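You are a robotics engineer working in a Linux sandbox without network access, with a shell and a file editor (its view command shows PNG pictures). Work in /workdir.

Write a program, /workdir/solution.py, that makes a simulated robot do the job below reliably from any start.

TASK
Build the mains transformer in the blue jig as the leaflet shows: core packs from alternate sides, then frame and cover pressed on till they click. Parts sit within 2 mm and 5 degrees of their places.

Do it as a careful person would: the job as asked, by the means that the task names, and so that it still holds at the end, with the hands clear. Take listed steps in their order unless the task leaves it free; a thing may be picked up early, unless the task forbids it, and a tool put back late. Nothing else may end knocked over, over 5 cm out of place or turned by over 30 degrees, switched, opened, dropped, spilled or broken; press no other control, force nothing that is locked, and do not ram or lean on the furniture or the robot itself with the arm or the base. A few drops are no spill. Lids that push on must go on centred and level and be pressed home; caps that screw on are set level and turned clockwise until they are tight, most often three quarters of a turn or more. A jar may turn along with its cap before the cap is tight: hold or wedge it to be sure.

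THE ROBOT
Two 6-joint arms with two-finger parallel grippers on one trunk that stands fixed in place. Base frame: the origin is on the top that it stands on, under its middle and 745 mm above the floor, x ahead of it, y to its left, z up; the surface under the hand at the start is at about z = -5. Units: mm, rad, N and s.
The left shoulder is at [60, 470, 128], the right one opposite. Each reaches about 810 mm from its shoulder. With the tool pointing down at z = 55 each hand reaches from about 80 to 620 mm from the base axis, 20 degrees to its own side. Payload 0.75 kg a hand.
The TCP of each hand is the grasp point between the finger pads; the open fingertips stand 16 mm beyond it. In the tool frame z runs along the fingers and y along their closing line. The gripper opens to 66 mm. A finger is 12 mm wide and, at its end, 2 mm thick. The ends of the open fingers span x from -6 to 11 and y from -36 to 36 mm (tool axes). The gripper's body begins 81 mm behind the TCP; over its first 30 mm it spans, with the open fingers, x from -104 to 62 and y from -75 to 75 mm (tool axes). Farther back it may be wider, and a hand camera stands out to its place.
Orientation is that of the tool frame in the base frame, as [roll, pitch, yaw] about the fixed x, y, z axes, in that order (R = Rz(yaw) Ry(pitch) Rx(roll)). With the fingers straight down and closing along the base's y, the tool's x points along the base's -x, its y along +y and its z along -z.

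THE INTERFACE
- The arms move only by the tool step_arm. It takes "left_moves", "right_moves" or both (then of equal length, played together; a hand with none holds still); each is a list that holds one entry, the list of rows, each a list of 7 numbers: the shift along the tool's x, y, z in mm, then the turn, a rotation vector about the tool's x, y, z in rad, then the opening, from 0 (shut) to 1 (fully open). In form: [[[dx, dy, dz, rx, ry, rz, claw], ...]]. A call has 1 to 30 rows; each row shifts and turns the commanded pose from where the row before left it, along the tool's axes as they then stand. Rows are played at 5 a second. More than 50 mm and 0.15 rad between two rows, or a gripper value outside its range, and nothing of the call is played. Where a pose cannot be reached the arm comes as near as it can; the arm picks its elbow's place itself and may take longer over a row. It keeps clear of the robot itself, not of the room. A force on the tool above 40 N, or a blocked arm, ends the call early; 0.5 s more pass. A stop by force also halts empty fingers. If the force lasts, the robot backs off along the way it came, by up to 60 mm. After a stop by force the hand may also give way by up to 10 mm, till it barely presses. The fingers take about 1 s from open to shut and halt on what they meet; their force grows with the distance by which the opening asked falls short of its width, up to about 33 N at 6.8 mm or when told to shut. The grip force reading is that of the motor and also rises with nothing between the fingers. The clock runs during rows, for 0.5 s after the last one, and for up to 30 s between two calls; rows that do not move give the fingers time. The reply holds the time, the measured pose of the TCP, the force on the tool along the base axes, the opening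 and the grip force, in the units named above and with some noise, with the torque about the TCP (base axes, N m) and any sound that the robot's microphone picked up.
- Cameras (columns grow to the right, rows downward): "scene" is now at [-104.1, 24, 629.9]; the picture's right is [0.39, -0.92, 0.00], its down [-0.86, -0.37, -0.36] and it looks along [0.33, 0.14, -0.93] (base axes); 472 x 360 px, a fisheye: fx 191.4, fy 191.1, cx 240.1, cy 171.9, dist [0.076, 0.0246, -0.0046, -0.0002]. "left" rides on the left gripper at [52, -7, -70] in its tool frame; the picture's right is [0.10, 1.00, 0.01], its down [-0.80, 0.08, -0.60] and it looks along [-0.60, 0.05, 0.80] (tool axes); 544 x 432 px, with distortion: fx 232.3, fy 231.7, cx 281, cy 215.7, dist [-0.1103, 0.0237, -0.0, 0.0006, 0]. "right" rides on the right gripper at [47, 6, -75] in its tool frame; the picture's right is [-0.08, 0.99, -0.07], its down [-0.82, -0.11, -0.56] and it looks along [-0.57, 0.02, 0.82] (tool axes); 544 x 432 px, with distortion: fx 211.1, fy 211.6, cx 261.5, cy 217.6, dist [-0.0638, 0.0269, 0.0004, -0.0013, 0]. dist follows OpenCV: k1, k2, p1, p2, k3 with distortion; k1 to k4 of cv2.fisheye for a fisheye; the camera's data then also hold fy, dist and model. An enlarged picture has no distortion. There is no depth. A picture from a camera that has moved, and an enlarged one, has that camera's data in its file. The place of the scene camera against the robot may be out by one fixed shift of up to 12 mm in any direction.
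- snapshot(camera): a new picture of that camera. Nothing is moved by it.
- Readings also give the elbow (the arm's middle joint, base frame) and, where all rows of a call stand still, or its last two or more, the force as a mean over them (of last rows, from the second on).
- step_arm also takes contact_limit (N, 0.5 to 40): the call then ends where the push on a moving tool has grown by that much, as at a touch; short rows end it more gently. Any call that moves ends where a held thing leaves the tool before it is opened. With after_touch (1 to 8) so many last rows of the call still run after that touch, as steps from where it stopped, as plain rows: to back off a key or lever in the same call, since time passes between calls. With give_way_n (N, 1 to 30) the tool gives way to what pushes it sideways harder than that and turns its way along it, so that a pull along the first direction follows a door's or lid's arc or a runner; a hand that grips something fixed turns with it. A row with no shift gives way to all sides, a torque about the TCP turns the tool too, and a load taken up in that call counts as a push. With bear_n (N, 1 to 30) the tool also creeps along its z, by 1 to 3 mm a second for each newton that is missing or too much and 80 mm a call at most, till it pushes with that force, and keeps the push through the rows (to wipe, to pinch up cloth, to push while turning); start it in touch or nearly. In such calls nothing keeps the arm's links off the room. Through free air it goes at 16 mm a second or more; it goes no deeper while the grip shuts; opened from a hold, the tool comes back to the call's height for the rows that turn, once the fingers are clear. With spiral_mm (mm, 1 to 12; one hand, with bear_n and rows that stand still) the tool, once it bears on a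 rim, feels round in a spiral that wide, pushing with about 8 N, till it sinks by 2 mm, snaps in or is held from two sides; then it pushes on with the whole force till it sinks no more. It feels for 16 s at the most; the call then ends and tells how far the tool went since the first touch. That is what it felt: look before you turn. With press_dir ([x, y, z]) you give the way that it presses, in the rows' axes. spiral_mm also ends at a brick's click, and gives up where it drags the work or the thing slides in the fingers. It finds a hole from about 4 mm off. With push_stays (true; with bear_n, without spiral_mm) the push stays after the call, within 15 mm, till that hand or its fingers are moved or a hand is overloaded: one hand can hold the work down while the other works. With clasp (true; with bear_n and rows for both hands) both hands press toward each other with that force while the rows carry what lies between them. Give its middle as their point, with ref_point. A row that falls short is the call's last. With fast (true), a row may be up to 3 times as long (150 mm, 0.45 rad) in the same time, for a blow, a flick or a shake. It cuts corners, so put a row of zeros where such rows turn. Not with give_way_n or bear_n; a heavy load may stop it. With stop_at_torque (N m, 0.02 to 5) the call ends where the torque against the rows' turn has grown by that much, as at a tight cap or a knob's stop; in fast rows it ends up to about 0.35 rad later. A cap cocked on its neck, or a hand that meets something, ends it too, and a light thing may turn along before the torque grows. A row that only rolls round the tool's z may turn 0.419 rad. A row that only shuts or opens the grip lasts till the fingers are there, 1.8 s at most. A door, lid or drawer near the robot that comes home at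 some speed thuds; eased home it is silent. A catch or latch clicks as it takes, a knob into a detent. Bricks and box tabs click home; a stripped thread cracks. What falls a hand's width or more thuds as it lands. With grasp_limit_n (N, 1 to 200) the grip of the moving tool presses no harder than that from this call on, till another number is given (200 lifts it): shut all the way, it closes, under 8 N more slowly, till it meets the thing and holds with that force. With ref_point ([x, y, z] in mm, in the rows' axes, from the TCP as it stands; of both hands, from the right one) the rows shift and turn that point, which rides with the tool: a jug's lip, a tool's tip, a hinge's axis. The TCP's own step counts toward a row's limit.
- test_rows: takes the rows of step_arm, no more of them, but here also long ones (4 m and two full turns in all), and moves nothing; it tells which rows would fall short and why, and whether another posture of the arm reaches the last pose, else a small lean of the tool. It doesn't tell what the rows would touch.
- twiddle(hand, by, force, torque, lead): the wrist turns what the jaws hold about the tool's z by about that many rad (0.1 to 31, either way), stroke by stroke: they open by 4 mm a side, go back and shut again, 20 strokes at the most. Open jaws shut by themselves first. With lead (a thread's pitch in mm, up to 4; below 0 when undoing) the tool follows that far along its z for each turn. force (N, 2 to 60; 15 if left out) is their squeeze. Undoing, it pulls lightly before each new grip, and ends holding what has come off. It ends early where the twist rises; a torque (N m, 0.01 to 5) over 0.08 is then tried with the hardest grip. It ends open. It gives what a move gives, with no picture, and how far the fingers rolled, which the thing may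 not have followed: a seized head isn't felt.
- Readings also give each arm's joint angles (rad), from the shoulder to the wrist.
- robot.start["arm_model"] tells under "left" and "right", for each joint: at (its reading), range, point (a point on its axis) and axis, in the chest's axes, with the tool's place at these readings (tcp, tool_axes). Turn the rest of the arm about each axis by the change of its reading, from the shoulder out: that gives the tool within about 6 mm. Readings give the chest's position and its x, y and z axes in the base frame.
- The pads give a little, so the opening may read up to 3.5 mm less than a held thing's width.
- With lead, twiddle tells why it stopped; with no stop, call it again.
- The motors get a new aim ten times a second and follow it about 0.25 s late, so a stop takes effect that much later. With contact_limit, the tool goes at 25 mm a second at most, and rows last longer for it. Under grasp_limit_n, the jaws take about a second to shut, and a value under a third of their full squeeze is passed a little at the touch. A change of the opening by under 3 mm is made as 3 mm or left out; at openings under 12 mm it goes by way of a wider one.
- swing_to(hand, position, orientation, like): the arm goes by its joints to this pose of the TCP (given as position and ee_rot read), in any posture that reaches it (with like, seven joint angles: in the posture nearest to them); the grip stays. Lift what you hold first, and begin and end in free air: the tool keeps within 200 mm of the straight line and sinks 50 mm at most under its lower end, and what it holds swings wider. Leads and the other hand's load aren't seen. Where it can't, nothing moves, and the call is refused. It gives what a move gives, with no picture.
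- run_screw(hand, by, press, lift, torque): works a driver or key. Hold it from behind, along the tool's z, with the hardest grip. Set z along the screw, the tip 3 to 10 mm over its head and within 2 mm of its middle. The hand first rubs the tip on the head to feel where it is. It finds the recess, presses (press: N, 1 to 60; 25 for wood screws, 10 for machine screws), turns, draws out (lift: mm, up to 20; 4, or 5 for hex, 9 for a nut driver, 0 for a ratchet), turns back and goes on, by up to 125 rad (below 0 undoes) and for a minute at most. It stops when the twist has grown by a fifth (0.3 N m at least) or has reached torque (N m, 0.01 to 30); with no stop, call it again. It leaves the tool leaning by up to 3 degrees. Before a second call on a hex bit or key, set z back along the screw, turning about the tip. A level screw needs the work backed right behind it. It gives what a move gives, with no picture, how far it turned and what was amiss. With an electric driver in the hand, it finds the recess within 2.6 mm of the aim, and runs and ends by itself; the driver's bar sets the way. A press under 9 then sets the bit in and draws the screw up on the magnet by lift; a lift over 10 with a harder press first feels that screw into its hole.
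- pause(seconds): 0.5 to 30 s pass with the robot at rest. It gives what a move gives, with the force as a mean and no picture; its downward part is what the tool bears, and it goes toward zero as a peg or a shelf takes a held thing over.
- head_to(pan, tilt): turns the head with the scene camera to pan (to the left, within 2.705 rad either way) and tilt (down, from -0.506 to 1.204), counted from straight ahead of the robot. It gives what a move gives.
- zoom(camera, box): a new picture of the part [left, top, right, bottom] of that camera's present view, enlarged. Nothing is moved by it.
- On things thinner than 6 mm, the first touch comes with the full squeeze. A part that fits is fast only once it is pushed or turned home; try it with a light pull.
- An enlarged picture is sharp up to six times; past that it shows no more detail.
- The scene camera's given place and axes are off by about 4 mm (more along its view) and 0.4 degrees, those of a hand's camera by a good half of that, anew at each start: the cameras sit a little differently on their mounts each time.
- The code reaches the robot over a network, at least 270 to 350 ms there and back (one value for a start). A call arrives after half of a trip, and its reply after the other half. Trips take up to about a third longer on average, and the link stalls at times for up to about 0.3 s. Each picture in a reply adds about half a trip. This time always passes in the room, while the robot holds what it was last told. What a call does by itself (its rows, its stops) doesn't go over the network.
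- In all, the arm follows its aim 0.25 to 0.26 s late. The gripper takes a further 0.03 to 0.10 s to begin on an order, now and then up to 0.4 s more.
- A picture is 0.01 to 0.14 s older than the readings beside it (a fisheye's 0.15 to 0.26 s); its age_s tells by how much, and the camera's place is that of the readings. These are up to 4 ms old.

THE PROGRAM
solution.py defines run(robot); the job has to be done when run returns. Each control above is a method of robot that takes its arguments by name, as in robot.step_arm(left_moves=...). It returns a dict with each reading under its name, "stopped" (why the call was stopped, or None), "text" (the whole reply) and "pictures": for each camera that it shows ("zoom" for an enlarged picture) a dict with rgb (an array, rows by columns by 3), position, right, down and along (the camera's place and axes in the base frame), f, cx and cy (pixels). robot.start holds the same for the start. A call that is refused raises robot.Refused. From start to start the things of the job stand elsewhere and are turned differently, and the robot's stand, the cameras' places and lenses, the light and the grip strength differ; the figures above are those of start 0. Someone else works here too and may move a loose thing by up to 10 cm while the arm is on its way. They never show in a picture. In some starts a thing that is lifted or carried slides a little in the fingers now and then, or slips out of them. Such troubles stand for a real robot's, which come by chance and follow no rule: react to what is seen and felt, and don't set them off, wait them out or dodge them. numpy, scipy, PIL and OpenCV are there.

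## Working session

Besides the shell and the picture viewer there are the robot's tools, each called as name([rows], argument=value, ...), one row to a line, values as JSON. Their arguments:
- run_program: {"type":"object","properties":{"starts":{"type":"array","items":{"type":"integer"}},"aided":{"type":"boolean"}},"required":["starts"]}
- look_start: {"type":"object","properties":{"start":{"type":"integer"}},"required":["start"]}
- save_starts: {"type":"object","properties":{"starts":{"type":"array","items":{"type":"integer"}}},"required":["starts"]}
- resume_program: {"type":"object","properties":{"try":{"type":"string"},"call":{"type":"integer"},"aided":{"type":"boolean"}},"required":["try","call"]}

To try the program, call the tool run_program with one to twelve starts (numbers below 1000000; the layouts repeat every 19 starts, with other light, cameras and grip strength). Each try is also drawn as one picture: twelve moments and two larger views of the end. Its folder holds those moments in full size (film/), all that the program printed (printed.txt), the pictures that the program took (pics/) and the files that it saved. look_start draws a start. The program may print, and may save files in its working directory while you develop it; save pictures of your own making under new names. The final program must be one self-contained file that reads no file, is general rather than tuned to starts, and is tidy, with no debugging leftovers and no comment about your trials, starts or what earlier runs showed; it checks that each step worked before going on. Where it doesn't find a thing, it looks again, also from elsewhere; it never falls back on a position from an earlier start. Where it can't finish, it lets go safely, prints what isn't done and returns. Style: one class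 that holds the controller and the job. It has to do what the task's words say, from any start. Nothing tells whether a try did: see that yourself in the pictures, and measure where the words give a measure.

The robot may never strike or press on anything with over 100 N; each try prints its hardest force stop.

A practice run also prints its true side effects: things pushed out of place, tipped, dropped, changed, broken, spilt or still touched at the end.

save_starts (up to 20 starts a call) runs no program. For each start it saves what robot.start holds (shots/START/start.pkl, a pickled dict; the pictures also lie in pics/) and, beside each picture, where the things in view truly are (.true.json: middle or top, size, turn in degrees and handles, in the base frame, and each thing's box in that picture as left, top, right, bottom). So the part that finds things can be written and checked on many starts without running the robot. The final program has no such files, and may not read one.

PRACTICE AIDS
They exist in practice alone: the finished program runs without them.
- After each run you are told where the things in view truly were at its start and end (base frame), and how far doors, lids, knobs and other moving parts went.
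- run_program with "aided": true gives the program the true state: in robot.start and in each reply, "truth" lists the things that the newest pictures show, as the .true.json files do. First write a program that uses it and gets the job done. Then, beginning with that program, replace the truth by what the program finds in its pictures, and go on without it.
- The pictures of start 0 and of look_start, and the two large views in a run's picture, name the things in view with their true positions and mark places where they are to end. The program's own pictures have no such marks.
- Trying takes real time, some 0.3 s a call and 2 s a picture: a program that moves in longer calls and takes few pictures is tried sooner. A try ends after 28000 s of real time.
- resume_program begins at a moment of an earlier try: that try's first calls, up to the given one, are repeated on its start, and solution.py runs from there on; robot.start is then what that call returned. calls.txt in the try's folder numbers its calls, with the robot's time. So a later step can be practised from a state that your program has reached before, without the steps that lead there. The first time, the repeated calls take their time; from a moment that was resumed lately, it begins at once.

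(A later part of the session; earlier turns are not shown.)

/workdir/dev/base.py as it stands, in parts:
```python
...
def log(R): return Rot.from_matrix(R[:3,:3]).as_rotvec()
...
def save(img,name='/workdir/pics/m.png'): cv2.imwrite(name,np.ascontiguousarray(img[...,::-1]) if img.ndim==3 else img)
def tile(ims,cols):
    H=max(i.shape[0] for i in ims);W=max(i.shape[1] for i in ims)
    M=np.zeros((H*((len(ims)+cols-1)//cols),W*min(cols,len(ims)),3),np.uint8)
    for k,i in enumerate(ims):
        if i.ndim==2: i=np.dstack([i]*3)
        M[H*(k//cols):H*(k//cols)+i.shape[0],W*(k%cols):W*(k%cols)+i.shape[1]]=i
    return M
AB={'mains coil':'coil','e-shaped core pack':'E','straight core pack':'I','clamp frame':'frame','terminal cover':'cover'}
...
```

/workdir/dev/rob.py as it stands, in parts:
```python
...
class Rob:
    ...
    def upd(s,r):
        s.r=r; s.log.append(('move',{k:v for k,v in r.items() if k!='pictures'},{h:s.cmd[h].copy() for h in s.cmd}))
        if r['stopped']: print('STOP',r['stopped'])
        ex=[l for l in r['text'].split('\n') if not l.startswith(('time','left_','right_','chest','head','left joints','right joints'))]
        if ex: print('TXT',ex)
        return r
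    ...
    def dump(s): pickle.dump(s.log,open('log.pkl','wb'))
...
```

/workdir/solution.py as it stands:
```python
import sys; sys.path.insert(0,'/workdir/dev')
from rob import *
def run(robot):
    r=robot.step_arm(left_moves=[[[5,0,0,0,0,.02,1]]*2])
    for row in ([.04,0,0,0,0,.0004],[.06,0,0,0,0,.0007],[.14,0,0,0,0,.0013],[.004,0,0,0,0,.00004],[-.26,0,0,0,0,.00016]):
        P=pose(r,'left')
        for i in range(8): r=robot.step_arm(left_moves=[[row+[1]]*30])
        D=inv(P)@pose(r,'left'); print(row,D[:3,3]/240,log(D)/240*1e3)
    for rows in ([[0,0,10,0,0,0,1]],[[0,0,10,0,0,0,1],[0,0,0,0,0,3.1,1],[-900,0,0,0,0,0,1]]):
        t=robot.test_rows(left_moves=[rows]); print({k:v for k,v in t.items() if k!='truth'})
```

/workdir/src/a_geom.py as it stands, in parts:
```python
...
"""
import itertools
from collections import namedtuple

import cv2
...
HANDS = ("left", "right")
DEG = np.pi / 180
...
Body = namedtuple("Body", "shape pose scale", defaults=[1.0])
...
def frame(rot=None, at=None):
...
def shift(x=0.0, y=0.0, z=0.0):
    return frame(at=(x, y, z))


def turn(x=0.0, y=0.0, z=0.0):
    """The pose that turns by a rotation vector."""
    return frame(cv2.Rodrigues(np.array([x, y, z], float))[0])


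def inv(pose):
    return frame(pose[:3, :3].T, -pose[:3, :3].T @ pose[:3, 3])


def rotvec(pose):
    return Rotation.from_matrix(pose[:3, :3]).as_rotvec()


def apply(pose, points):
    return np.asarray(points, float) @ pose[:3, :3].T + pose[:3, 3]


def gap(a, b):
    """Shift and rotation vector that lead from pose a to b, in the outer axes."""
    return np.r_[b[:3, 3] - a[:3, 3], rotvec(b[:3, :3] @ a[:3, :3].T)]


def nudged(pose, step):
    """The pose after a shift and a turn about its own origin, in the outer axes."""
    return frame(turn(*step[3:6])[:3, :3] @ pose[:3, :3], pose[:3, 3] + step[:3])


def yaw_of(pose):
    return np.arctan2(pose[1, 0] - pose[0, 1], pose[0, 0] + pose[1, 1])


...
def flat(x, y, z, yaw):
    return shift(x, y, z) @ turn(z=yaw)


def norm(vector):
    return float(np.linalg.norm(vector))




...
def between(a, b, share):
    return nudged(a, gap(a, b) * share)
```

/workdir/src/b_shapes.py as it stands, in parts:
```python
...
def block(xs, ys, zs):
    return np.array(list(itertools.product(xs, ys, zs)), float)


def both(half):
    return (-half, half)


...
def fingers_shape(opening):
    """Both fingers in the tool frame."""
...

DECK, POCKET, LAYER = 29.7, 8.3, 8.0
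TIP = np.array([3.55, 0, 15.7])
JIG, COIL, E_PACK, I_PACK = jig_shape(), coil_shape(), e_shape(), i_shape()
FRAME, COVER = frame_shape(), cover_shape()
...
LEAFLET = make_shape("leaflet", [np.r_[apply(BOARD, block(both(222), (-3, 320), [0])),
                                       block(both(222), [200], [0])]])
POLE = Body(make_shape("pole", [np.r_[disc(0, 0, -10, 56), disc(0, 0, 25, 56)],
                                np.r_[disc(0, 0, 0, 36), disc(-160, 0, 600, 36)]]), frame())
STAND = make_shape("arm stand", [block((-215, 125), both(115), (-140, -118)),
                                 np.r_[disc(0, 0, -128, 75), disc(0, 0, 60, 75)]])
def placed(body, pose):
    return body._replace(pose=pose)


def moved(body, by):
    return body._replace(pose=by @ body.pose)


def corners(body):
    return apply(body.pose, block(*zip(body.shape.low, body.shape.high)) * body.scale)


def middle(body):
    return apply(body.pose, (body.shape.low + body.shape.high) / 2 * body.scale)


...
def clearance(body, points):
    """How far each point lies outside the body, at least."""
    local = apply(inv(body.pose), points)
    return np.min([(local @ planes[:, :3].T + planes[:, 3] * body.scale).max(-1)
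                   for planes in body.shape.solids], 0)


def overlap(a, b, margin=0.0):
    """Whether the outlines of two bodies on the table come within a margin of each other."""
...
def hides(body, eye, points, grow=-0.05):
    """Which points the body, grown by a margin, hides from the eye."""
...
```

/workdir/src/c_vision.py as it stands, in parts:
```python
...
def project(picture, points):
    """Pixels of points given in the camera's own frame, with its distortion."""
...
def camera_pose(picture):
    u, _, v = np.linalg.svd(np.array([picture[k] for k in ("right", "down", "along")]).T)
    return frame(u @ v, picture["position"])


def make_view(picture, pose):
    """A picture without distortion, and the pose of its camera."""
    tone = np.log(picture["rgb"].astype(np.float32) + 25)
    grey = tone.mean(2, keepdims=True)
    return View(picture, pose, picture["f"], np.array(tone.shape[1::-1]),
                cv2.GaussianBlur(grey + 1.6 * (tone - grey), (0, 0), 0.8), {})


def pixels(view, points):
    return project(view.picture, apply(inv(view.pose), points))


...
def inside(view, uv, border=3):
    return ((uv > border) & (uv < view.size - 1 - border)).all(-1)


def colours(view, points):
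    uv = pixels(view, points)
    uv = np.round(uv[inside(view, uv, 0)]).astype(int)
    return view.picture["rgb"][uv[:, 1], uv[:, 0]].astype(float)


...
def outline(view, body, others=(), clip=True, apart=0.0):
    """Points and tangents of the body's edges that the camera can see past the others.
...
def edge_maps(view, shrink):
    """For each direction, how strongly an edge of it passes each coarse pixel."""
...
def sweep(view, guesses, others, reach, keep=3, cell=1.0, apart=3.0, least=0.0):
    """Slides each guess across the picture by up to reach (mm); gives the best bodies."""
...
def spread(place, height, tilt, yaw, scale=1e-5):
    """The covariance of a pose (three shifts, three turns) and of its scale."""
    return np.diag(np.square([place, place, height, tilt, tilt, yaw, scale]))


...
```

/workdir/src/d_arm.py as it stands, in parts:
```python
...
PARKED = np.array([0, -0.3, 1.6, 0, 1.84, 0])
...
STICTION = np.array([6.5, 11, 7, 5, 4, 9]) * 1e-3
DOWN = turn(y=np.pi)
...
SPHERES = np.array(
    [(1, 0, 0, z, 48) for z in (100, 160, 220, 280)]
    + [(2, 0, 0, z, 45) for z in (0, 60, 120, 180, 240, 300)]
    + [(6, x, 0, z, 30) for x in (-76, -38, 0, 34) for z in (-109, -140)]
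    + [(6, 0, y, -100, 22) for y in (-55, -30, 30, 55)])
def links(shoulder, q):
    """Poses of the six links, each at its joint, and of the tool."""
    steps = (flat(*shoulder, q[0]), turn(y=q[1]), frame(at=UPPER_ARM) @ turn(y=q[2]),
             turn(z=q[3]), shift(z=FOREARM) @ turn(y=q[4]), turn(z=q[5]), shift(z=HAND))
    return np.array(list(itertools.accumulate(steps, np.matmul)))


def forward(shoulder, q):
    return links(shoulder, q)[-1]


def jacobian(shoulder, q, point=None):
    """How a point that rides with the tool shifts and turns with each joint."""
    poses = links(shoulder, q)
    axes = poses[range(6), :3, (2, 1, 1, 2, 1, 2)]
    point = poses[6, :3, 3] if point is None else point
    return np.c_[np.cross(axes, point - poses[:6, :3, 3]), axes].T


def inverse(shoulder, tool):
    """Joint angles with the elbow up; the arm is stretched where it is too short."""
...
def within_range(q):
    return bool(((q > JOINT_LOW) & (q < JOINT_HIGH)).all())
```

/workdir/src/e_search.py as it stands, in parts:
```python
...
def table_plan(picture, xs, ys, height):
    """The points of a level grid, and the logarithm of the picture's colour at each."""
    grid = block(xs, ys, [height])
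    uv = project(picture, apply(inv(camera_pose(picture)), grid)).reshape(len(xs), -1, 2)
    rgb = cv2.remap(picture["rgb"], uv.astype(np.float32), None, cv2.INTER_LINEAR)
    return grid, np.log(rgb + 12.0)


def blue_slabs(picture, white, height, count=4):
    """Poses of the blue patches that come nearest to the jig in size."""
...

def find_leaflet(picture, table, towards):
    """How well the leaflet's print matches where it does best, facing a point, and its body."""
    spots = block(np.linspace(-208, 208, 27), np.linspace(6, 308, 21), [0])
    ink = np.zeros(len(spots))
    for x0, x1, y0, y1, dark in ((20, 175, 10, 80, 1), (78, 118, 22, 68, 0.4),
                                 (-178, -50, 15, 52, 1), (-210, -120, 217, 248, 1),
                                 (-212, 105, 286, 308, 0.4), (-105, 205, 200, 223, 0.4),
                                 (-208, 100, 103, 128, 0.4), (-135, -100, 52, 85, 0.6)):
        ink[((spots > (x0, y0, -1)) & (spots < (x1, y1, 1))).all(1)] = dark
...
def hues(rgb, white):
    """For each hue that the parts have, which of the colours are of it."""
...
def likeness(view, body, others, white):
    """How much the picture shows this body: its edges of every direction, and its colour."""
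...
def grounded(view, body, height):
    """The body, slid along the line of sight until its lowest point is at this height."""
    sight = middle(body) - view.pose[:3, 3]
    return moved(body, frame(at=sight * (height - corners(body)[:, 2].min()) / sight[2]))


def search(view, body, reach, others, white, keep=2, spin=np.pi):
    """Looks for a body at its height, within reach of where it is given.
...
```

```bash
cd /workdir && sed -i 's/^from collections import namedtuple/from collections import namedtuple\nfrom types import SimpleNamespace/' src/a_geom.py && cat > src/f_motion.py <<'E'
# -------------------------------------------------------------- controller

# What the filter estimates.  For each arm: six joint offsets, four terms of sag, a fixed and
# a wandering error of the tool.  Then the things' scale, the jig and the part in view.
ARM_DOUBT = np.r_[[0.03] * 6, [0.006] * 4, [0.8] * 3, [0.005] * 3, [0.35] * 3, [0.002] * 3]
SCALE_SLOT, JIG_SLOTS, PART_SLOTS = 44, np.arange(45, 49), np.arange(49, 53)
FULL_OPENING = 66.0


class TransformerBuilder:
    """Moves the arms, keeps track of the things, and does the leaflet's steps."""

    def __init__(self, robot):
        self.robot, self.reading = robot, dict(robot.start)
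        self.arms = []
        for k, hand in enumerate(HANDS):
            self.arm = SimpleNamespace(
                hand=hand, claw=1.0, errors=np.zeros(22), slots=np.arange(22) + 22 * k,
                shoulder=np.add(robot.start["arm_model"][hand]["point"][1],
                                robot.start["chest position"]),
                lens=robot.start["pictures"][hand], mount_fix=frame(), white=None,
                bias=np.array([0, 4, -8, 2, 2, 1]) * 1e-3, refused=[])
            self.arm.command = self.arm.looked_from = self.read()
            self.arm.mount = inv(self.read()) @ camera_pose(self.arm.lens)
            self.arms.append(self.arm)
        self.doubt = np.diag(np.r_[ARM_DOUBT, ARM_DOUBT, 0.015, [10, 10, 7, 0.02] * 2] ** 2)
        self.fixtures = [POLE] + [Body(STAND, frame(at=arm.shoulder)) for arm in self.arms]
        self.jig = self.leaflet = self.held = None
        self.scale, self.scene_fix = 1.0, frame()
        self.loose, self.built, self.free_spots = [], [], []

    # ---- where the tool is

    def read(self):
        """The tool's pose by the motors."""
        angles = self.reading[self.arm.hand + "_ee_rot"]
        return frame(Rotation.from_euler("xyz", angles).as_matrix(),
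                     self.reading[self.arm.hand + "_position"])

    def opening(self):
        return self.reading[self.arm.hand + "_opening"]

    def joints(self):
        return inverse(self.arm.shoulder, self.read())

    def sag(self, q):
        """The joints' errors for each of the ten terms that model them."""
        return np.c_[np.eye(6), np.diag(jacobian(self.arm.shoulder, q)[2] / 300)[:, 1:5]]

    def true_links(self, q):
        errors = self.arm.errors
        poses = links(self.arm.shoulder, q + self.sag(q) @ errors[:10])
        poses[6] = poses[6] @ nudged(frame(), errors[10:16] + errors[16:])
        return poses

    def tool(self):
        """The tool's true pose, as far as the cameras have shown it."""
        return self.true_links(self.joints())[6]

    def joints_for(self, tool):
        """What the joints read when the tool truly is at this pose."""
        errors = self.arm.errors
        q = inverse(self.arm.shoulder, tool @ inv(nudged(frame(), errors[10:16] + errors[16:])))
        return q - self.sag(q - errors[:6]) @ errors[:10]

    # ---- moving

    def note(self, reply):
        self.reading.update(reply)
        return reply

    def rows(self, path):
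        """The rows that lead the command through these joint angles, and where it ends."""
        pose, rows = self.arm.command, []
        for q in path:
            goal = forward(self.arm.shoulder, q)
            way = gap(pose, goal)
            for left in range(int(max(norm(way[:3]) / 45, norm(way[3:]) / 0.14)) + 1, 0, -1):
                step = inv(pose) @ between(pose, goal, 1 / left)
                step = np.r_[step[:3, 3].round(1), (rotvec(step) / DEG).round(2) * DEG]
                rows.append([*step.tolist(), self.arm.claw])
                pose = pose @ nudged(frame(), step)
        return rows, pose

    def send(self, rows, **options):
        """Plays rows.  A stop or a row that falls short is a mishap."""
        for first in range(0, len(rows), 30):
            moves = {self.arm.hand + "_moves": [rows[first:first + 30]]}
            reply = self.note(self.robot.step_arm(**moves, **options))
            if reply["stopped"] or "out of reach" in reply["text"]:
                self.arm.command = self.read()
                raise RuntimeError(reply["stopped"] or "a pose was out of reach")

    def play(self, path, **options):
        rows, self.arm.command = self.rows([q + self.arm.bias for q in path])
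        self.send(rows, **options)

    def set_claw(self, opening):
        self.arm.claw = float(np.clip(opening / FULL_OPENING, 0, 1))
        self.send([[0.0] * 6 + [self.arm.claw]] * 2)

    def glide(self, goal, pace=3.0):
        """Moves the tool straight; each joint's command leads by what its friction takes."""
        start = self.tool()
        way = gap(start, goal)
        count = int(max(norm(way[:3]), 150 * norm(way[3:])) / pace) + 2
        path = np.array([self.joints_for(between(start, goal, k / count)) for k in range(count + 1)])
        lead = SLIDING * np.clip(np.diff(path, axis=0) * count / 0.002, -1, 1)
        self.play([*(path[1:] + lead), path[-1] + lead[-1], path[-1]])
        DBG.move(self, 'glide', path[-1], path[0])  # dbg

    def shake_to(self, q, strength=1.4, count=10):
        """Comes to rest at these joint angles by a dying shake, which undoes the friction."""
        self.play([q + STICTION * strength * (1 - 0.75 * k / count) * (-1) ** k
                   for k in range(count)] + [q])
        DBG.move(self, 'shake', q, q)  # dbg
        self.arm.bias += 0.5 * np.clip(q - self.joints(), -0.03, 0.03)

    def miss(self, goal):
        """How far the fingertips are from where the goal has them, along its axes."""
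        return apply(inv(goal) @ self.tool(), TIP) - TIP

    def settle(self, goal, slack=0.7, tries=6):
        """Brings the tool to a pose in free air, as exactly as the joints allow."""
        if norm(self.miss(goal)) > 4:
            self.glide(goal)
        for _ in range(tries):
            self.shake_to(self.joints_for(goal))
            if (np.abs(self.miss(goal)) < slack).all():
                break

    def rise(self, by):
        self.glide(shift(z=by) @ self.tool(), 5.0)

    # ---- finding a way

    def table(self):
        return self.jig.pose[2, 3] - DECK * self.scale if self.jig else 0.0

    def assembly(self):
        return [Body(b.shape, self.jig.pose @ b.pose, self.scale) for b in self.built]

    def things(self):
        return [self.jig, *self.assembly(), *self.loose] if self.jig else []

    def room(self, path, tips=True):
        """The least room between the arm and the things along these joint angles."""
        poses = np.array([self.true_links(q) for q in path])
        spheres = SPHERES
        if tips:
            ends = [block((-4, 10), both(self.opening() / 2 + 3), [TIP[2]]),
                    block((-18, 18), both(self.opening() / 2 + 20), [-30])]
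            if self.held:
                ends.append(apply(self.held.pose, self.scale * block(
                    *np.linspace(self.held.shape.low, self.held.shape.high, 3).T)))
            spheres = np.r_[spheres, [(6, *point, 4) for point in np.concatenate(ends)]]
        on = poses[:, spheres[:, 0].astype(int)]
        centres = np.einsum("psij,sj->psi", on[..., :3, :3], spheres[:, 1:4]) + on[..., :3, 3]
        least = centres[..., 2] - self.table()
        for body in self.fixtures + self.things():
            own = (spheres[:, 0] == 1) * (body.shape is STAND)
            least = np.minimum(least, clearance(body, centres) + 1000 * own)
        return (least - spheres[:, 4]).min()

    def can_be_at(self, tool, margin=6.0):
        q = self.joints_for(tool)
        return (within_range(q) and self.room([q], tips=False) > margin
                and all(np.abs(q - bad).max() > 0.05 for bad in self.arm.refused))

    def route(self, goal):
        """Joint angles at the corners of a free way to the goal, as low and short as may be."""
        start = self.joints()
        margin = min(12.0, self.room([start]) - 1, self.room([goal]) - 1)
        ends = [self.true_links(q)[6] for q in (start, goal)]

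        def via(pose, height, radius):
            out = pose[:2, 3] - self.arm.shoulder[:2]
            place = self.arm.shoulder[:2] + out * min(1, radius / norm(out))
            return self.joints_for(frame(pose[:3, :3], (*place, max(height, pose[2, 3]))))

        low, top = sorted(pose[2, 3] for pose in ends)
        detours = itertools.product((low, top, top + 30, top + 70, top + 130, 330, 380),
                                    (900, 480, 400, 320, 240, 170))
        for height, radius in sorted(detours, key=lambda d: d[0] - 0.3 * min(d[1], 550)):
            for lift in (height, min(height, top + 30), low):
                way = [start, via(ends[0], lift, 900), via(ends[0], height, radius),
                       via(ends[1], height, radius), via(ends[1], lift, 900), goal]
                if (all(within_range(q) or norm(q - start) < 1e-3 for q in way)
                        and self.room(self.along(way, 20)) > margin):
                    return way
        self.arm.refused.append(goal)
        raise RuntimeError("there is no free way for the arm")

    def along(self, way, stride):
        """Joint angles along a way, about a stride (mm) apart."""
        path = []
        for a, b in zip(way, way[1:]):
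            speed = np.max([np.abs(jacobian(self.arm.shoulder, q) @ (b - a)) for q in (a, b)], 0)
            count = int(np.ceil(max(norm(speed[:3]), 200 * norm(speed[3:])) / stride - 0.02))
            path += [a + (b - a) * (k + 1) / count for k in range(count)]
        return path or [way[-1]]

    def travel(self, goal):
        """Goes through free air to a tool pose, or to joint angles."""
        goal = self.joints_for(goal) if goal.ndim == 2 else goal
        self.play(self.along(self.route(goal), 20 if self.held else 27) + [goal])

    def use(self, arm):
        """Makes this arm the working one; the other gets out of its way."""
        if arm is not self.arm:
            self.park()
            self.arm = arm

    def park(self):
        if np.abs(self.joints() - PARKED).max() > 0.1:
            self.travel(PARKED)

E
cat >> src/d_arm.py <<'E'
E
sed -i 's/^DOWN = turn/SLIDING = np.array([6, 8, 6, 3, 1, 4]) * 1e-3\nDOWN = turn/' src/d_arm.py
cat > src/g_look.py <<'E'
    # ---- looking with a hand camera

    def zoom(self, camera, lens, points):
        """An enlarged picture that covers points given in the camera's frame."""
        uv, size = project(lens, points), np.array(lens["rgb"].shape[1::-1])
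        low, high = np.clip(uv.min(0), 0, size - 60), np.clip(uv.max(0), 60, size)
        centre, half = (low + high) / 2, np.maximum((high - low) / 2, 30)
        box = np.r_[np.maximum(centre - half, 0), np.minimum(centre + half, size)]
        return self.robot.zoom(camera=camera, box=box.astype(int).tolist())["pictures"]["zoom"]

    def camera(self):
        return self.tool() @ self.arm.mount_fix @ self.arm.mount

    def hand_view(self, points, margin):
        local = apply(inv(self.camera()), points)[:, None] + block(both(margin), both(margin), [0])
        picture = self.zoom(self.arm.hand, self.arm.lens, local.reshape(-1, 3))
        return make_view(picture, self.tool() @ self.arm.mount_fix @ inv(self.read())
                         @ camera_pose(picture))

    def in_hand(self):
        return moved(self.held, self.tool())

    def in_the_way(self, body):
        """What may hide parts of a body from the hand camera."""
        near = [b for b in self.things() + ([self.in_hand()] if self.held else [])
                if norm(middle(b) - middle(body)) < 170
                and (b.shape is not body.shape or norm(middle(b) - middle(body)) > 5)]
        return [Body(fingers_shape(self.opening()), self.tool()), *near]

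    def calibrate_camera(self):
        """Finds how the camera truly sits against the fingers."""
        view = self.hand_view([self.tool()[:3, 3]], 55)
        fingers = Body(fingers_shape(self.opening()), self.tool())
        guesses = [moved(fingers, frame(at=view.pose[:3, 2] * d)) for d in range(-8, 9, 2)]
        best = max((fit(view, guess, (), spread(3, 3, 0.004, 0.004), fingers.pose, 1.0)
                    for guess in sweep(view, guesses, (), 9, 3, 0.5, 1.0)),
                   key=lambda found: found.support)
        DBG.view('fingers', view, [best.body], (), best.support, gap(fingers.pose, best.body.pose))  # dbg
        if best.support > 0.5:
            self.arm.mount_fix = inv(best.body.pose) @ fingers.pose @ self.arm.mount_fix
        return best.support > 0.5

    def sensitivity(self, body, slots):
        """How the seen pose of a body departs from the believed one with each unknown."""
        q, tool, at = self.joints(), self.tool(), body.pose[:3, 3]
        joints = jacobian(self.arm.shoulder, q + self.arm.errors[:6], at) @ self.sag(q)
        axes = np.kron(np.eye(2), tool[:3, :3])
        axes[:3, 3:] = np.cross(tool[:3, :3].T, at - tool[:3, 3]).T
        rates = np.zeros((6, len(self.doubt)))
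        rates[:, self.arm.slots] = -np.c_[joints, axes, axes]
        rates[:3, SCALE_SLOT] = self.camera()[:3, 3] - at
        rates[(0, 1, 2, 5), slots] = 1
        return rates

    def forget(self, slots, doubt, keep=0.0):
        """Lets what is known of some unknowns fade towards a given doubt."""
        self.doubt[slots] *= keep
        self.doubt[:, slots] *= keep
        self.doubt[slots, slots] += (1 - keep ** 2) * np.square(doubt)

    def learn(self, body, slots, found):
        """Updates the arms' errors, the scale, the jig and a level body from a sight of it."""
        errors, scale, jig = [arm.errors for arm in self.arms], self.scale, self.jig
        seen, information = inv(self.camera()) @ found.body.pose, found.information[:6, :6]
        noise = spread(0.1, 0.1, 0.002, 0.002)[:6, :6]
        weight = np.linalg.solve(9 * np.eye(6) + information @ noise, information)
        change, now = np.zeros(len(self.doubt)), body

        def corrected(old, by):
            return Body(old.shape, nudged(old.pose, np.insert(by, 3, (0, 0))), self.scale)

        for _ in range(3):
            rates = self.sensitivity(now, slots)
            gain = self.doubt @ rates.T @ np.linalg.solve(
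                np.eye(6) + weight @ rates @ self.doubt @ rates.T, weight)
            sighted = self.camera() @ frame(seen[:3, :3], seen[:3, 3] * self.scale / scale)
            change = gain @ (gap(now.pose, sighted) + rates @ change)
            for arm, before in zip(self.arms, errors):
                arm.errors = before + change[arm.slots]
            self.scale = scale * np.exp(change[SCALE_SLOT])
            self.jig, now = corrected(jig, change[JIG_SLOTS]), corrected(body, change[slots])
        self.doubt -= gain @ rates @ self.doubt
        self.doubt = (self.doubt + self.doubt.T) / 2
        return now

    def match(self, view, body, others, doubt, axis=(0, 0, 1)):
        """The best fit of a body that may be off by a doubt, turned mainly about one axis."""
        sight = middle(body) - view.pose[:3, 3]
        far, size = norm(sight), norm(body.shape.high - body.shape.low) / 2
        reach = 3 * np.sqrt(np.linalg.eigvalsh(doubt[:3, :3])[-1])
        cell = float(np.clip(reach / 12, 0.5, size / 30))

        def steps(limit, step):
            count = min(int(limit / step), 7)
            return np.arange(-count, count + 1) * max(step, limit / 7)

        turns = steps(3 * np.sqrt(axis @ doubt[3:6, 3:6] @ axis), 2 * cell / size)
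        depths = steps(2.5 * np.sqrt(sight @ doubt[:3, :3] @ sight) / far ** 2, 2.5 * cell / size)
        guesses = [moved(body, frame(at=middle(body) + sight * d) @ turn(*np.multiply(axis, a))
                         @ frame(at=-middle(body))) for a in turns for d in depths]
        starts = [body] + (sweep(view, guesses, others, reach, 3, cell, 2 * cell) if reach > 2 else [])
        fits = [fit(view, start, others, doubt, body.pose, 2 * cell) for start in starts]
        fits = [f._replace(support=likeness(view, f.body, others, self.arm.white)) for f in fits]

        def merit(found):
            off = gap(body.pose, found.body.pose)
            return found.support - 0.005 * off @ np.linalg.solve(doubt[:6, :6], off)

        best = max(fits, key=merit)
        DBG.view('match ' + body.shape.name, view, [best.body], others, best.support, gap(body.pose, best.body.pose), prior=body, doubt=doubt, white=self.arm.white)  # dbg
        return best

    def locate(self, body, slots, also=()):
        """Looks at a body that stands level and learns from it; None if it isn't there."""
        travelled = norm(gap(self.arm.looked_from, self.read()) * [1, 1, 1, 150, 150, 150])
        keep = np.exp(-(travelled + 3) / 150)
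        self.forget(self.arm.slots[16:], ARM_DOUBT[16:], keep)
        self.arm.errors[16:] *= keep
        self.arm.looked_from = self.read()
        body = body._replace(scale=self.scale)
        rates, doubt = self.sensitivity(body, slots), spread(0.5, 0.5, 0.004, 0.006)
        doubt[:6, :6] += 1.5 * rates @ self.doubt @ rates.T
        margin = 6 + 2.5 * np.sqrt(np.diag(doubt)[:2].max())
        self.view = self.hand_view(np.concatenate([corners(b) for b in (body, *also)]), margin)
        found = self.match(self.view, body, self.in_the_way(body), doubt)
        return self.learn(body, slots, found) if found.support > 0.45 else None

    def viewpoints(self, point, heights):
        """Tool poses from which the hand camera sees a point between the fingers."""
        eye = (self.arm.mount_fix @ self.arm.mount)[:3, 3]
        for height, pitch, yaw in itertools.product(heights, (0, -0.3, 0.3), range(0, 360, 30)):
            pose = turn(z=yaw * DEG) @ DOWN @ turn(y=pitch)
            sight = pose[:3, :3] @ ((20, 0, TIP[2]) - eye)
            pose = frame(at=point - apply(pose, eye)) @ pose
            yield frame(at=sight * (self.table() + height - pose[2, 3]) / sight[2]) @ pose

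    def calibrate_arm(self):
        """Looks at the jig from several sides, which shows the errors of the arm's joints."""
        visited = []
        for heights, margin in (((190, 260), 45), ((130, 190), 25), ((120, 230), 20),
                                ((120,), 20)):
            poses = [self.joints_for(pose) for pose in self.viewpoints(self.jig.pose[:3, 3], heights)
                     if self.can_be_at(pose, margin)]
            if not poses:
                continue
            q = max(poses, key=lambda q: min(
                (norm((q - v) * (2, 2, 2, 1, 2, 0.6)) for v in visited),
                default=-norm(q - self.joints())))
            visited.append(q)
            self.travel(q)
            if self.arm.white is None:
                self.calibrate_camera()
                rgb = self.robot.snapshot(camera=self.arm.hand)["pictures"][self.arm.hand]["rgb"]
                self.arm.white = table_colour(rgb[:len(rgb) // 2])
            self.locate(self.jig, JIG_SLOTS)
            DBG.say('cal', self.arm.hand, self.arm.errors[:10] * 1e3, self.scale, self.jig.pose[:3, 3], yaw_of(self.jig.pose) / DEG)  # dbg

    # ---- looking with the scene camera

    def overview(self, pan):
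        self.note(self.robot.head_to(pan=float(pan), tilt=1.15))
        self.scene = self.robot.snapshot(camera="scene")["pictures"]["scene"]
        return self.scene

    def scene_view(self, point, half):
        """An enlarged view of the table about a point, past the camera's pole."""
        pan = np.clip(np.round(np.arctan2(point[1], point[0] + 30) / 0.75), -3, 3) * 0.75
        if abs(pan - self.reading["head pan, tilt"][0]) > 0.1:
            self.overview(pan)
        around = point + block((-half, 0, half), (-half, 0, half), [0])
        picture = self.zoom("scene", self.scene,
                            apply(inv(self.scene_fix @ camera_pose(self.scene)), around))
        return make_view(picture, self.scene_fix @ camera_pose(picture))

    def find_jig(self):
        for pan in (0.0, 1.5, -1.5):
            picture = self.overview(pan)
            _, tone = table_plan(picture, np.arange(-100, 400, 10), np.arange(-300, 300, 10), 0)
            for slab in blue_slabs(picture, np.median(tone, (0, 1)), 5):
                view = self.scene_view(slab[:3, 3], 140)
                guesses = [Body(JIG, shift(z=20) @ slab @ turn(z=a * DEG), scale)
                           for a in range(-8, 9, 2) for scale in np.arange(0.88, 1.13, 0.03)]
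                for guess in sweep(view, guesses, [POLE], 30, 3, 2):
                    found = fit(view, grounded(view, guess, -5), [POLE],
                                spread(20, 0.5, 0.003, 0.1, 0.05), reach=4)
                    DBG.view('scene jig', view, [found.body], [POLE], found.support)  # dbg
                    if found.support > 0.65:
                        pose = found.body.pose
                        self.jig = placed(found.body, flat(*pose[:3, 3], yaw_of(pose)))
                        self.scale = found.body.scale
                        return
        raise RuntimeError("the jig was not found")

    def find_leaflet(self):
        """Finds the leaflet, and lets the jig's x run from its reader's left to right."""
        found = []
        for pan in (2.25, 0.0, -2.25):
            found.append(match_leaflet(self.overview(pan), self.table(), self.jig.pose[:3, 3]))
            if found[-1][0] > 0.7:
                break
        score, leaflet = max(found, key=lambda item: item[0])
        DBG.say('leaflet', score, leaflet.pose[:3, 3], yaw_of(leaflet.pose) / DEG)  # dbg
        if score < 0.5:
            raise RuntimeError("the leaflet was not found")
        self.fixtures.append(leaflet)
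        if leaflet.pose[:3, 0] @ self.jig.pose[:3, 0] < 0:
            self.jig = placed(self.jig, self.jig.pose @ turn(z=np.pi))

    def scan(self, centre, shapes, lying):
        """Rates where parts might lie in one tile of the table; notes its empty spots."""
        view, found = self.scene_view(centre, 180), []
        white = table_colour(view.picture["rgb"])
        for spot in centre + block(*[np.arange(-105, 106, 70)] * 2, [0]):
            points, others = spot + block(*[np.arange(-36, 37, 2)] * 2, [15]), []
            for body in (self.jig, *self.assembly(), *self.fixtures):
                hidden = hides(body, view.pose[:3, 3], points, 8)
                points, others = points[~hidden], others + [body] * bool(hidden.any())
            uv = pixels(view, points)
            uv = (uv[inside(view, uv)] / 2).astype(int)
            if len(uv) < 100:
                continue
            hue = hues(colours(view, points), white)
            if (edge_maps(view, 2)[:, uv[:, 1], uv[:, 0]].max(0) > 0.5).sum() < 25:
                if not others and hue["grey"].mean() > 0.97:
                    self.free_spots.append(spot)
                continue
            for shape in shapes:
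                if hue[shape.hue].sum() < 15:
                    continue
                height = REST * (shape.name.endswith("pack") and hue["orange"].sum() > 15)
                for rest in resting_poses(shape, self.scale)[:None if lying else 1]:
                    guess = Body(shape, frame(at=spot) @ shift(z=height) @ rest, self.scale)
                    for score, body in search(view, guess, 42, others, white):
                        around = middle(body) + block(*[np.arange(-30, 31, 3)] * 2, [-5])
                        on_rest = height and hues(colours(view, around), white)["orange"].sum() > 20
                        if score > 0.4 and not any(hides(b, view.pose[:3, 3], [middle(body)], 3)[0]
                                                   for b in self.fixtures if b.shape is not STAND):
                            found.append((score + 0.3 * bool(on_rest) - 0.15 * (shape is I_PACK), body))
        DBG.view('scan', view, [b for s, b in found if s > .6], (), 0)  # dbg
        return found

    def survey(self, lying=False):
        """Looks the table over for the parts that are still needed and not yet known."""
        self.park()
        missing = [step.shape for step in STEPS[len(self.built):]]
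        for part in self.loose:
            del missing[[s.name for s in missing].index(part.shape.name)]
        shapes, found = {shape.name: shape for shape in missing}.values(), []
        self.free_spots = []
        tiles = block((-170, 110, 390), (-420, -140, 140, 420), [self.table()])
        for centre in sorted(tiles, key=lambda c: np.arctan2(c[1], c[0] + 30)):
            found += self.scan(centre, shapes, lying)
        wanted = [shape.name for shape in missing]
        for _, body in sorted(found, key=lambda item: (item[1].shape is I_PACK, -item[0])):
            if body.shape.name in wanted and not any(overlap(body, b, -5) for b in self.loose):
                wanted.remove(body.shape.name)
                self.loose.append(body)
                DBG.say('found', body.shape.name, _, body.pose[:3, 3], yaw_of(body.pose) / DEG)  # dbg

E
cat >> src/e_search.py <<'E'


def table_colour(rgb):
    """The logarithm of the table's colour in a picture that shows much of it."""
    rgb = rgb[::4, ::4].reshape(-1, 3).astype(float)
    order = np.argsort(rgb.min(1))
    return np.log(np.median(rgb[order[len(order) * 6 // 10:len(order) * 9 // 10]], 0) + 12)


def resting_poses(shape, scale):
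    """The ways in which a shape can lie on a level top, the upright one first."""
    turns = [frame(), turn(x=np.pi / 2), turn(y=np.pi / 2), turn(x=np.pi)]
    count = {"E pack": 1, "I pack": 1, "coil": 3}.get(shape.name, 4)
    bodies = [Body(shape, pose, scale) for pose in turns[:count]]
    return [shift(*-middle(b)[:2], -corners(b)[:, 2].min()) @ b.pose for b in bodies]
E
sed -i 's/def find_leaflet(picture/def match_leaflet(picture/' src/e_search.py
sed -i 's/^DECK, POCKET, LAYER = 29.7, 8.3, 8.0/DECK, POCKET, LAYER, REST = 29.7, 8.3, 8.0, 13.5/' src/b_shapes.py
python - <<'E'
s=open('/workdir/src/f_motion.py').read()
s=s.replace('''FULL_OPENING = 66.0
''','''FULL_OPENING = 66.0

# The leaflet's steps: each part and its place on the jig, whose x runs from left to right.
STEPS = [Body(COIL, shift(z=-POCKET)),
         *[Body(shape, turn(z=np.pi * (k + side)) @ shift(x, 0, k * LAYER))
           for k in range(4) for shape, side, x in ((E_PACK, 0, -4.5), (I_PACK, 1, -18))],
         Body(FRAME, shift(z=-1.5)), Body(COVER, shift(z=41.5))]
''')
open('/workdir/src/f_motion.py','w').write(s)
E
cat > src/h_job.py <<'E'
    def prepare(self):
        for self.arm in self.arms:
            q = self.joints()
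            self.play(self.along([q, np.r_[q[0], PARKED[1:5], q[5]], PARKED], 27))
        self.find_jig()
        self.find_leaflet()
        rough = self.jig.pose[:3, 3]
        for arm in self.arms:
            self.use(arm)
            self.calibrate_arm()
        self.scene_fix = shift(*(self.jig.pose[:2, 3] - rough[:2]))
        self.fixtures[-1] = moved(self.fixtures[-1], frame(at=self.jig.pose[:3, 3] - rough))
        self.survey()

    def build(self):
        self.prepare()


def run(robot):
    robot = DBG.wrap(robot, globals())  # dbg
    TransformerBuilder(robot).build()
E
cat > dev/dbg.py <<'E'
"""debug hooks; lines that use them end with '# dbg' and are stripped from the final program"""
import numpy as np, cv2, pickle, os, time
np.set_printoptions(precision=2,suppress=True,linewidth=200)
G={}; N=dict(call=0,view=0,t0=time.time()); TRUTH=[]
def fmt(a):
    if isinstance(a,(float,np.floating)): return f'{a:.3f}'
    return str(a)
def say(*a):
    with open('log.txt','a') as f: f.write(f'[{N["call"]}] '+' '.join(fmt(x) for x in a)+'\n')
class Wrap:
    def __init__(s,r): s._r=r; s.start=r.start; s.Refused=r.Refused
    def __getattr__(s,k):
        f=getattr(s._r,k)
        def g(**kw):
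            N['call']+=1; r=f(**kw)
            ex=[l for l in r['text'].split('\n') if not l.startswith(('time','left_','right_','chest','head','left joints','right joints','stops so far'))]
            if ex and k not in('zoom','snapshot'): say('TXT',k,ex)
            if r.get('truth'): TRUTH[:]=r['truth'] if not isinstance(r['truth'],dict) else r['truth']['things']
            return r
        return g
def wrap(robot,g): G.update(g); return Wrap(robot)
def pack(b): return (b.shape.name if b.shape.name!='fingers' else ('fingers',2*(b.shape.high[1]-1.4-.405*70)),b.pose,b.scale)
def view(tag,v,bodies,others,score,off=None,prior=None,doubt=None,white=None):
    N['view']+=1; os.makedirs('v',exist_ok=True)
    say('V%d'%N['view'],tag,score,'' if off is None else off*[1,1,1,57.3,57.3,57.3])
    pic=dict(v.picture); pic['rgb']=cv2.imencode('.jpg',pic['rgb'],[cv2.IMWRITE_JPEG_QUALITY,96,cv2.IMWRITE_JPEG_SAMPLING_FACTOR,cv2.IMWRITE_JPEG_SAMPLING_FACTOR_444])[1]
    pickle.dump(dict(tag=tag,pic=pic,pose=v.pose,bodies=[pack(b) for b in bodies],others=[pack(b) for b in others],score=score,prior=prior and pack(prior),doubt=doubt,white=white,truth=list(TRUTH),call=N['call']),open('v/%d.pkl'%N['view'],'wb'))
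def move(b,tag,q,q0):
    e=G['gap'](b.true_links(q)[6],b.tool())
    with open('moves.txt','a') as f: f.write(f'{N["call"]} {tag} {b.arm.hand} {int(bool(b.held))} '+' '.join(f'{x:.4f}' for x in np.r_[q,q0,b.joints(),b.arm.bias,e,b.reading[b.arm.hand+'_force']])+'\n')
def truth(name,near):
    T=[t for t in TRUTH if name in t['name'] and np.linalg.norm(np.array(t['centre'][:2])-near[:2])<60]
    for t in T: say('TRUE',t['name'],t['centre'],t['yaw'],t['tilt'],t['foot_top_z'])
def _enc(x):
    if isinstance(x,G['Body']): return ('BODY',)+pack(x)
    if isinstance(x,list): return [_enc(y) for y in x]
    return x
def _dec(x):
    if isinstance(x,tuple) and len(x)==4 and isinstance(x[0],str) and x[0]=='BODY':
        S={s.name:s for s in [G[k] for k in 'JIG COIL E_PACK I_PACK FRAME COVER LEAFLET STAND'.split()]+[G['POLE'].shape]}
        return G['Body'](S[x[1]],x[2],x[3])
    if isinstance(x,list): return [_dec(y) for y in x]
    return x
def checkpoint(b,tag=''):
    d={k:_enc(v) for k,v in b.__dict__.items() if k not in('robot','view')}
    d['reading']={k:v for k,v in d['reading'].items() if k!='pictures'}
    os.makedirs('ck',exist_ok=True); pickle.dump(d,open('ck/%d.pkl'%N['call'],'wb')); say('CHECKPOINT',tag,'robot time',b.reading['time'],'real',time.time()-N['t0'])
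def restore(b):
    if b.robot.start['time']<1: return False
    p=open('/workdir/resume.txt').read().strip()
    b.__dict__.update({k:_dec(v) if k!='arms' else v for k,v in pickle.load(open(p,'rb')).items()}); N['call']=int(os.path.basename(p)[:-4]); return True
E
cat > make.py <<'E'
import glob,sys,re
parts=[open(f).read().strip('\n') for f in sorted(glob.glob('/workdir/src/[a-z]_*.py'))]
s=''
for p in parts: s+=('' if not s else '\n\n' if p.startswith(' ') else '\n\n\n')+p
s+='\n'
if 'final' in sys.argv: s=''.join(l for l in s.splitlines(True) if not l.rstrip().endswith('# dbg'))
else: s=s.replace('import itertools\n','import itertools\nimport sys; sys.path.insert(0, "/workdir/dev"); import dbg as DBG\n',1)
compile(s,'solution.py','exec'); open('/workdir/solution.py','w').write(s); print(len(s.splitlines()),'lines')
E
cat > dev/lib.py <<'E'
import glob,pickle,json,time,sys,os
exec(compile(''.join(l for f in sorted(glob.glob('/workdir/src/[a-z]_*.py')) for l in open(f) if not l.rstrip().endswith('# dbg')),'src','exec'))
from base import save,tile,start,truth,AB,loadpic
from base import pose as rpose
np.set_printoptions(precision=2,suppress=True,linewidth=170)
SH={s.name:s for s in (JIG,COIL,E_PACK,I_PACK,FRAME,COVER,LEAFLET,STAND,POLE.shape)}
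def draw(view,bodies,others=(),k=1.0,stretch=True,col=(0,255,0),im=None):
    if im is None:
        im=view.picture['rgb'].astype(float)
        if stretch:
            lo,hi=np.percentile(im,[0.5,99.5]); im=(im-lo)/(hi-lo+1e-9)*255
        im=cv2.resize(np.clip(im,0,255).astype(np.uint8),None,fx=k,fy=k,interpolation=cv2.INTER_CUBIC if k>1 else cv2.INTER_AREA)
    for b in bodies:
        P,T=outline(view,b,others)
        for u in (pixels(view,P)+.5)*k-.5: cv2.circle(im,(int(u[0]*16),int(u[1]*16)),9,col,-1,cv2.LINE_AA,4)
    return im
def unpack(p): return Body(SH[p[0]] if isinstance(p[0],str) else fingers_shape(p[0][1]),p[1],p[2])
def rundir(run,s): return glob.glob(f'/workdir/runs/{int(run):03d}_*start{s}')[0]
def load(run,s,n):
    d=SimpleNamespace(**pickle.load(open(f'{rundir(run,s)}/v/{n}.pkl','rb'))); d.pic['rgb']=cv2.imdecode(d.pic['rgb'],1)
    d.view=make_view(d.pic,d.pose); d.bodies=[unpack(b) for b in d.bodies]; d.others=[unpack(b) for b in d.others]; d.prior=d.prior and unpack(d.prior); return d
E
cat > show.py <<'E'
"""show.py run start width views...  (n or a-b; suffix r = raw)"""
import sys; sys.path.insert(0,'/workdir/dev')
from lib import *
run,s,w=sys.argv[1],sys.argv[2],int(sys.argv[3]); ims=[]
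for a in sys.argv[4:]:
    if ':' in a: s,a=a.split(':')
    raw=a.endswith('r'); a=a.rstrip('r')
    for n in range(int(a.split('-')[0]),int(a.split('-')[-1])+1):
        d=load(run,s,n); im=draw(d.view,[] if raw else d.bodies,d.others,k=min(w/d.view.size[0],.85*w/d.view.size[1]))
        cv2.putText(im,f'{s}:{n} {d.tag} {d.score:.2f}',(3,12),0,.42,(255,0,255),1); ims.append(im)
save(tile(ims,max(1,1500//w)))
E
python make.py; df -h /workdir | tail -1; du -sh runs
```

```text
1234 lines
/dev/vda        252G  2.7G   79G   4% /
1.2G	runs
```

run_program(starts=[0,6,13], aided=true)

```text
start 0: the program ran to its end; ended at 135 s after 60 calls; force stops 0; side effects: none; picture: runs/019_start0/film.png
truly, at the start (base frame, mm): mains coil middle [338.0, 232.0, 23.0], turned 157.0 degrees; e-shaped core pack middle [-100.0, -210.0, 13.0], turned 28.0 degrees; straight core pack middle [241.0, 66.0, 13.0], turned 152.0 degrees; e-shaped core pack middle [-21.0, -169.0, 13.0], turned 28.0 degrees; straight core pack middle [306.0, 115.0, 13.0], turned 123.0 degrees; e-shaped core pack middle [-143.0, -128.0, 13.0], turned 28.0 degrees; straight core pack middle [200.0, 116.0, 13.0], turned 123.0 degrees; e-shaped core pack middle [-75.0, -79.0, 13.0], turned -104.0 degrees; straight core pack middle [282.0, 155.0, 13.0], turned -83.0 degrees; clamp frame middle [124.0, -189.0, 13.0], turned 32.0 degrees; terminal cover middle [243.0, 409.0, 3.0], turned 55.0 degrees; short pack rest middle [253.0, 115.0, 2.0], turned 33.0 degrees
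truly, at the end (base frame, mm): mains coil middle [338.0, 232.0, 23.0], turned 157.0 degrees; e-shaped core pack middle [-100.0, -210.0, 13.0], turned 28.0 degrees; straight core pack middle [241.0, 66.0, 13.0], turned 152.0 degrees; e-shaped core pack middle [-21.0, -169.0, 13.0], turned 28.0 degrees; straight core pack middle [306.0, 115.0, 13.0], turned 123.0 degrees; e-shaped core pack middle [-143.0, -128.0, 13.0], turned 28.0 degrees; straight core pack middle [200.0, 116.0, 13.0], turned 123.0 degrees; e-shaped core pack middle [-75.0, -79.0, 13.0], turned -104.0 degrees; straight core pack middle [282.0, 155.0, 13.0], turned -83.0 degrees; clamp frame middle [124.0, -189.0, 13.0], turned 32.0 degrees; terminal cover middle [243.0, 409.0, 3.0], turned 55.0 degrees

start 6: the program ran to its end; ended at 120 s after 60 calls; force stops 0; side effects: none; picture: runs/019_start6/film.png
truly, at the start (base frame, mm): mains coil middle [128.0, 197.0, 29.0], turned -57.0 degrees; e-shaped core pack middle [354.0, 418.0, 16.0], turned -136.0 degrees; straight core pack middle [109.0, 21.0, 17.0], turned -20.0 degrees; e-shaped core pack middle [290.0, 365.0, 16.0], turned 57.0 degrees; straight core pack middle [80.0, -59.0, 17.0], turned -20.0 degrees; e-shaped core pack middle [417.0, 353.0, 16.0], turned -136.0 degrees; straight core pack middle [163.0, 2.0, 17.0], turned -20.0 degrees; e-shaped core pack middle [355.0, 293.0, 16.0], turned -136.0 degrees; straight core pack middle [133.0, -78.0, 17.0], turned -20.0 degrees; clamp frame middle [-48.0, 150.0, 18.0], turned 2.0 degrees; terminal cover middle [289.0, -110.0, 7.0], turned -115.0 degrees; leaflet middle [442.0, 133.0, 136.0], turned -126.0 degrees; long pack rest middle [356.0,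 357.0, 6.0], turned -136.0 degrees; short pack rest middle [121.0, -28.0, 6.0], turned -110.0 degrees
truly, at the end (base frame, mm): mains coil middle [128.0, 197.0, 29.0], turned -57.0 degrees; e-shaped core pack middle [354.0, 418.0, 16.0], turned -136.0 degrees; straight core pack middle [109.0, 21.0, 17.0], turned -20.0 degrees; e-shaped core pack middle [290.0, 365.0, 16.0], turned 57.0 degrees; straight core pack middle [80.0, -59.0, 17.0], turned -20.0 degrees; e-shaped core pack middle [417.0, 353.0, 16.0], turned -136.0 degrees; straight core pack middle [163.0, 2.0, 17.0], turned -20.0 degrees; e-shaped core pack middle [355.0, 293.0, 16.0], turned -136.0 degrees; straight core pack middle [133.0, -78.0, 17.0], turned -20.0 degrees; clamp frame middle [-48.0, 150.0, 18.0], turned 2.0 degrees; terminal cover middle [289.0, -110.0, 7.0], turned -115.0 degrees; long pack rest middle [356.0, 357.0, 6.0], turned -136.0 degrees; leaflet middle [442.0, 133.0, 136.0], turned -126.0 degrees

start 13: the program ran to its end; ended at 89 s after 47 calls; force stops 0; side effects: none; picture: runs/019_start13/film.png
truly, at the start (base frame, mm): mains coil middle [152.0, -140.0, 19.0], turned -115.0 degrees; e-shaped core pack middle [-44.0, -331.0, 8.0], turned 53.0 degrees; straight core pack middle [154.0, 22.0, 8.0], turned 133.0 degrees; e-shaped core pack middle [9.0, -262.0, 8.0], turned -158.0 degrees; straight core pack middle [220.0, 82.0, 8.0], turned 133.0 degrees; e-shaped core pack middle [-102.0, -287.0, 8.0], turned -143.0 degrees; straight core pack middle [114.0, 66.0, 8.0], turned 133.0 degrees; e-shaped core pack middle [-70.0, -210.0, 8.0], turned -90.0 degrees; straight core pack middle [179.0, 126.0, 8.0], turned 133.0 degrees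; clamp frame middle [347.0, 42.0, 8.0], turned -61.0 degrees; terminal cover middle [251.0, 230.0, -2.0], turned -46.0 degrees; short pack rest middle [167.0, 74.0, -3.0], turned 43.0 degrees
truly, at the end (base frame, mm): e-shaped core pack middle [-44.0, -331.0, 8.0], turned 53.0 degrees; straight core pack middle [154.0, 22.0, 8.0], turned 133.0 degrees; e-shaped core pack middle [9.0, -262.0, 8.0], turned -158.0 degrees; straight core pack middle [220.0, 82.0, 8.0], turned 133.0 degrees; e-shaped core pack middle [-102.0, -287.0, 8.0], turned -143.0 degrees; straight core pack middle [114.0, 66.0, 8.0], turned 133.0 degrees; e-shaped core pack middle [-70.0, -210.0, 8.0], turned -90.0 degrees; straight core pack middle [179.0, 126.0, 8.0], turned 133.0 degrees; clamp frame middle [347.0, 42.0, 8.0], turned -61.0 degrees; terminal cover middle [251.0, 230.0, -2.0], turned -46.0 degrees
```

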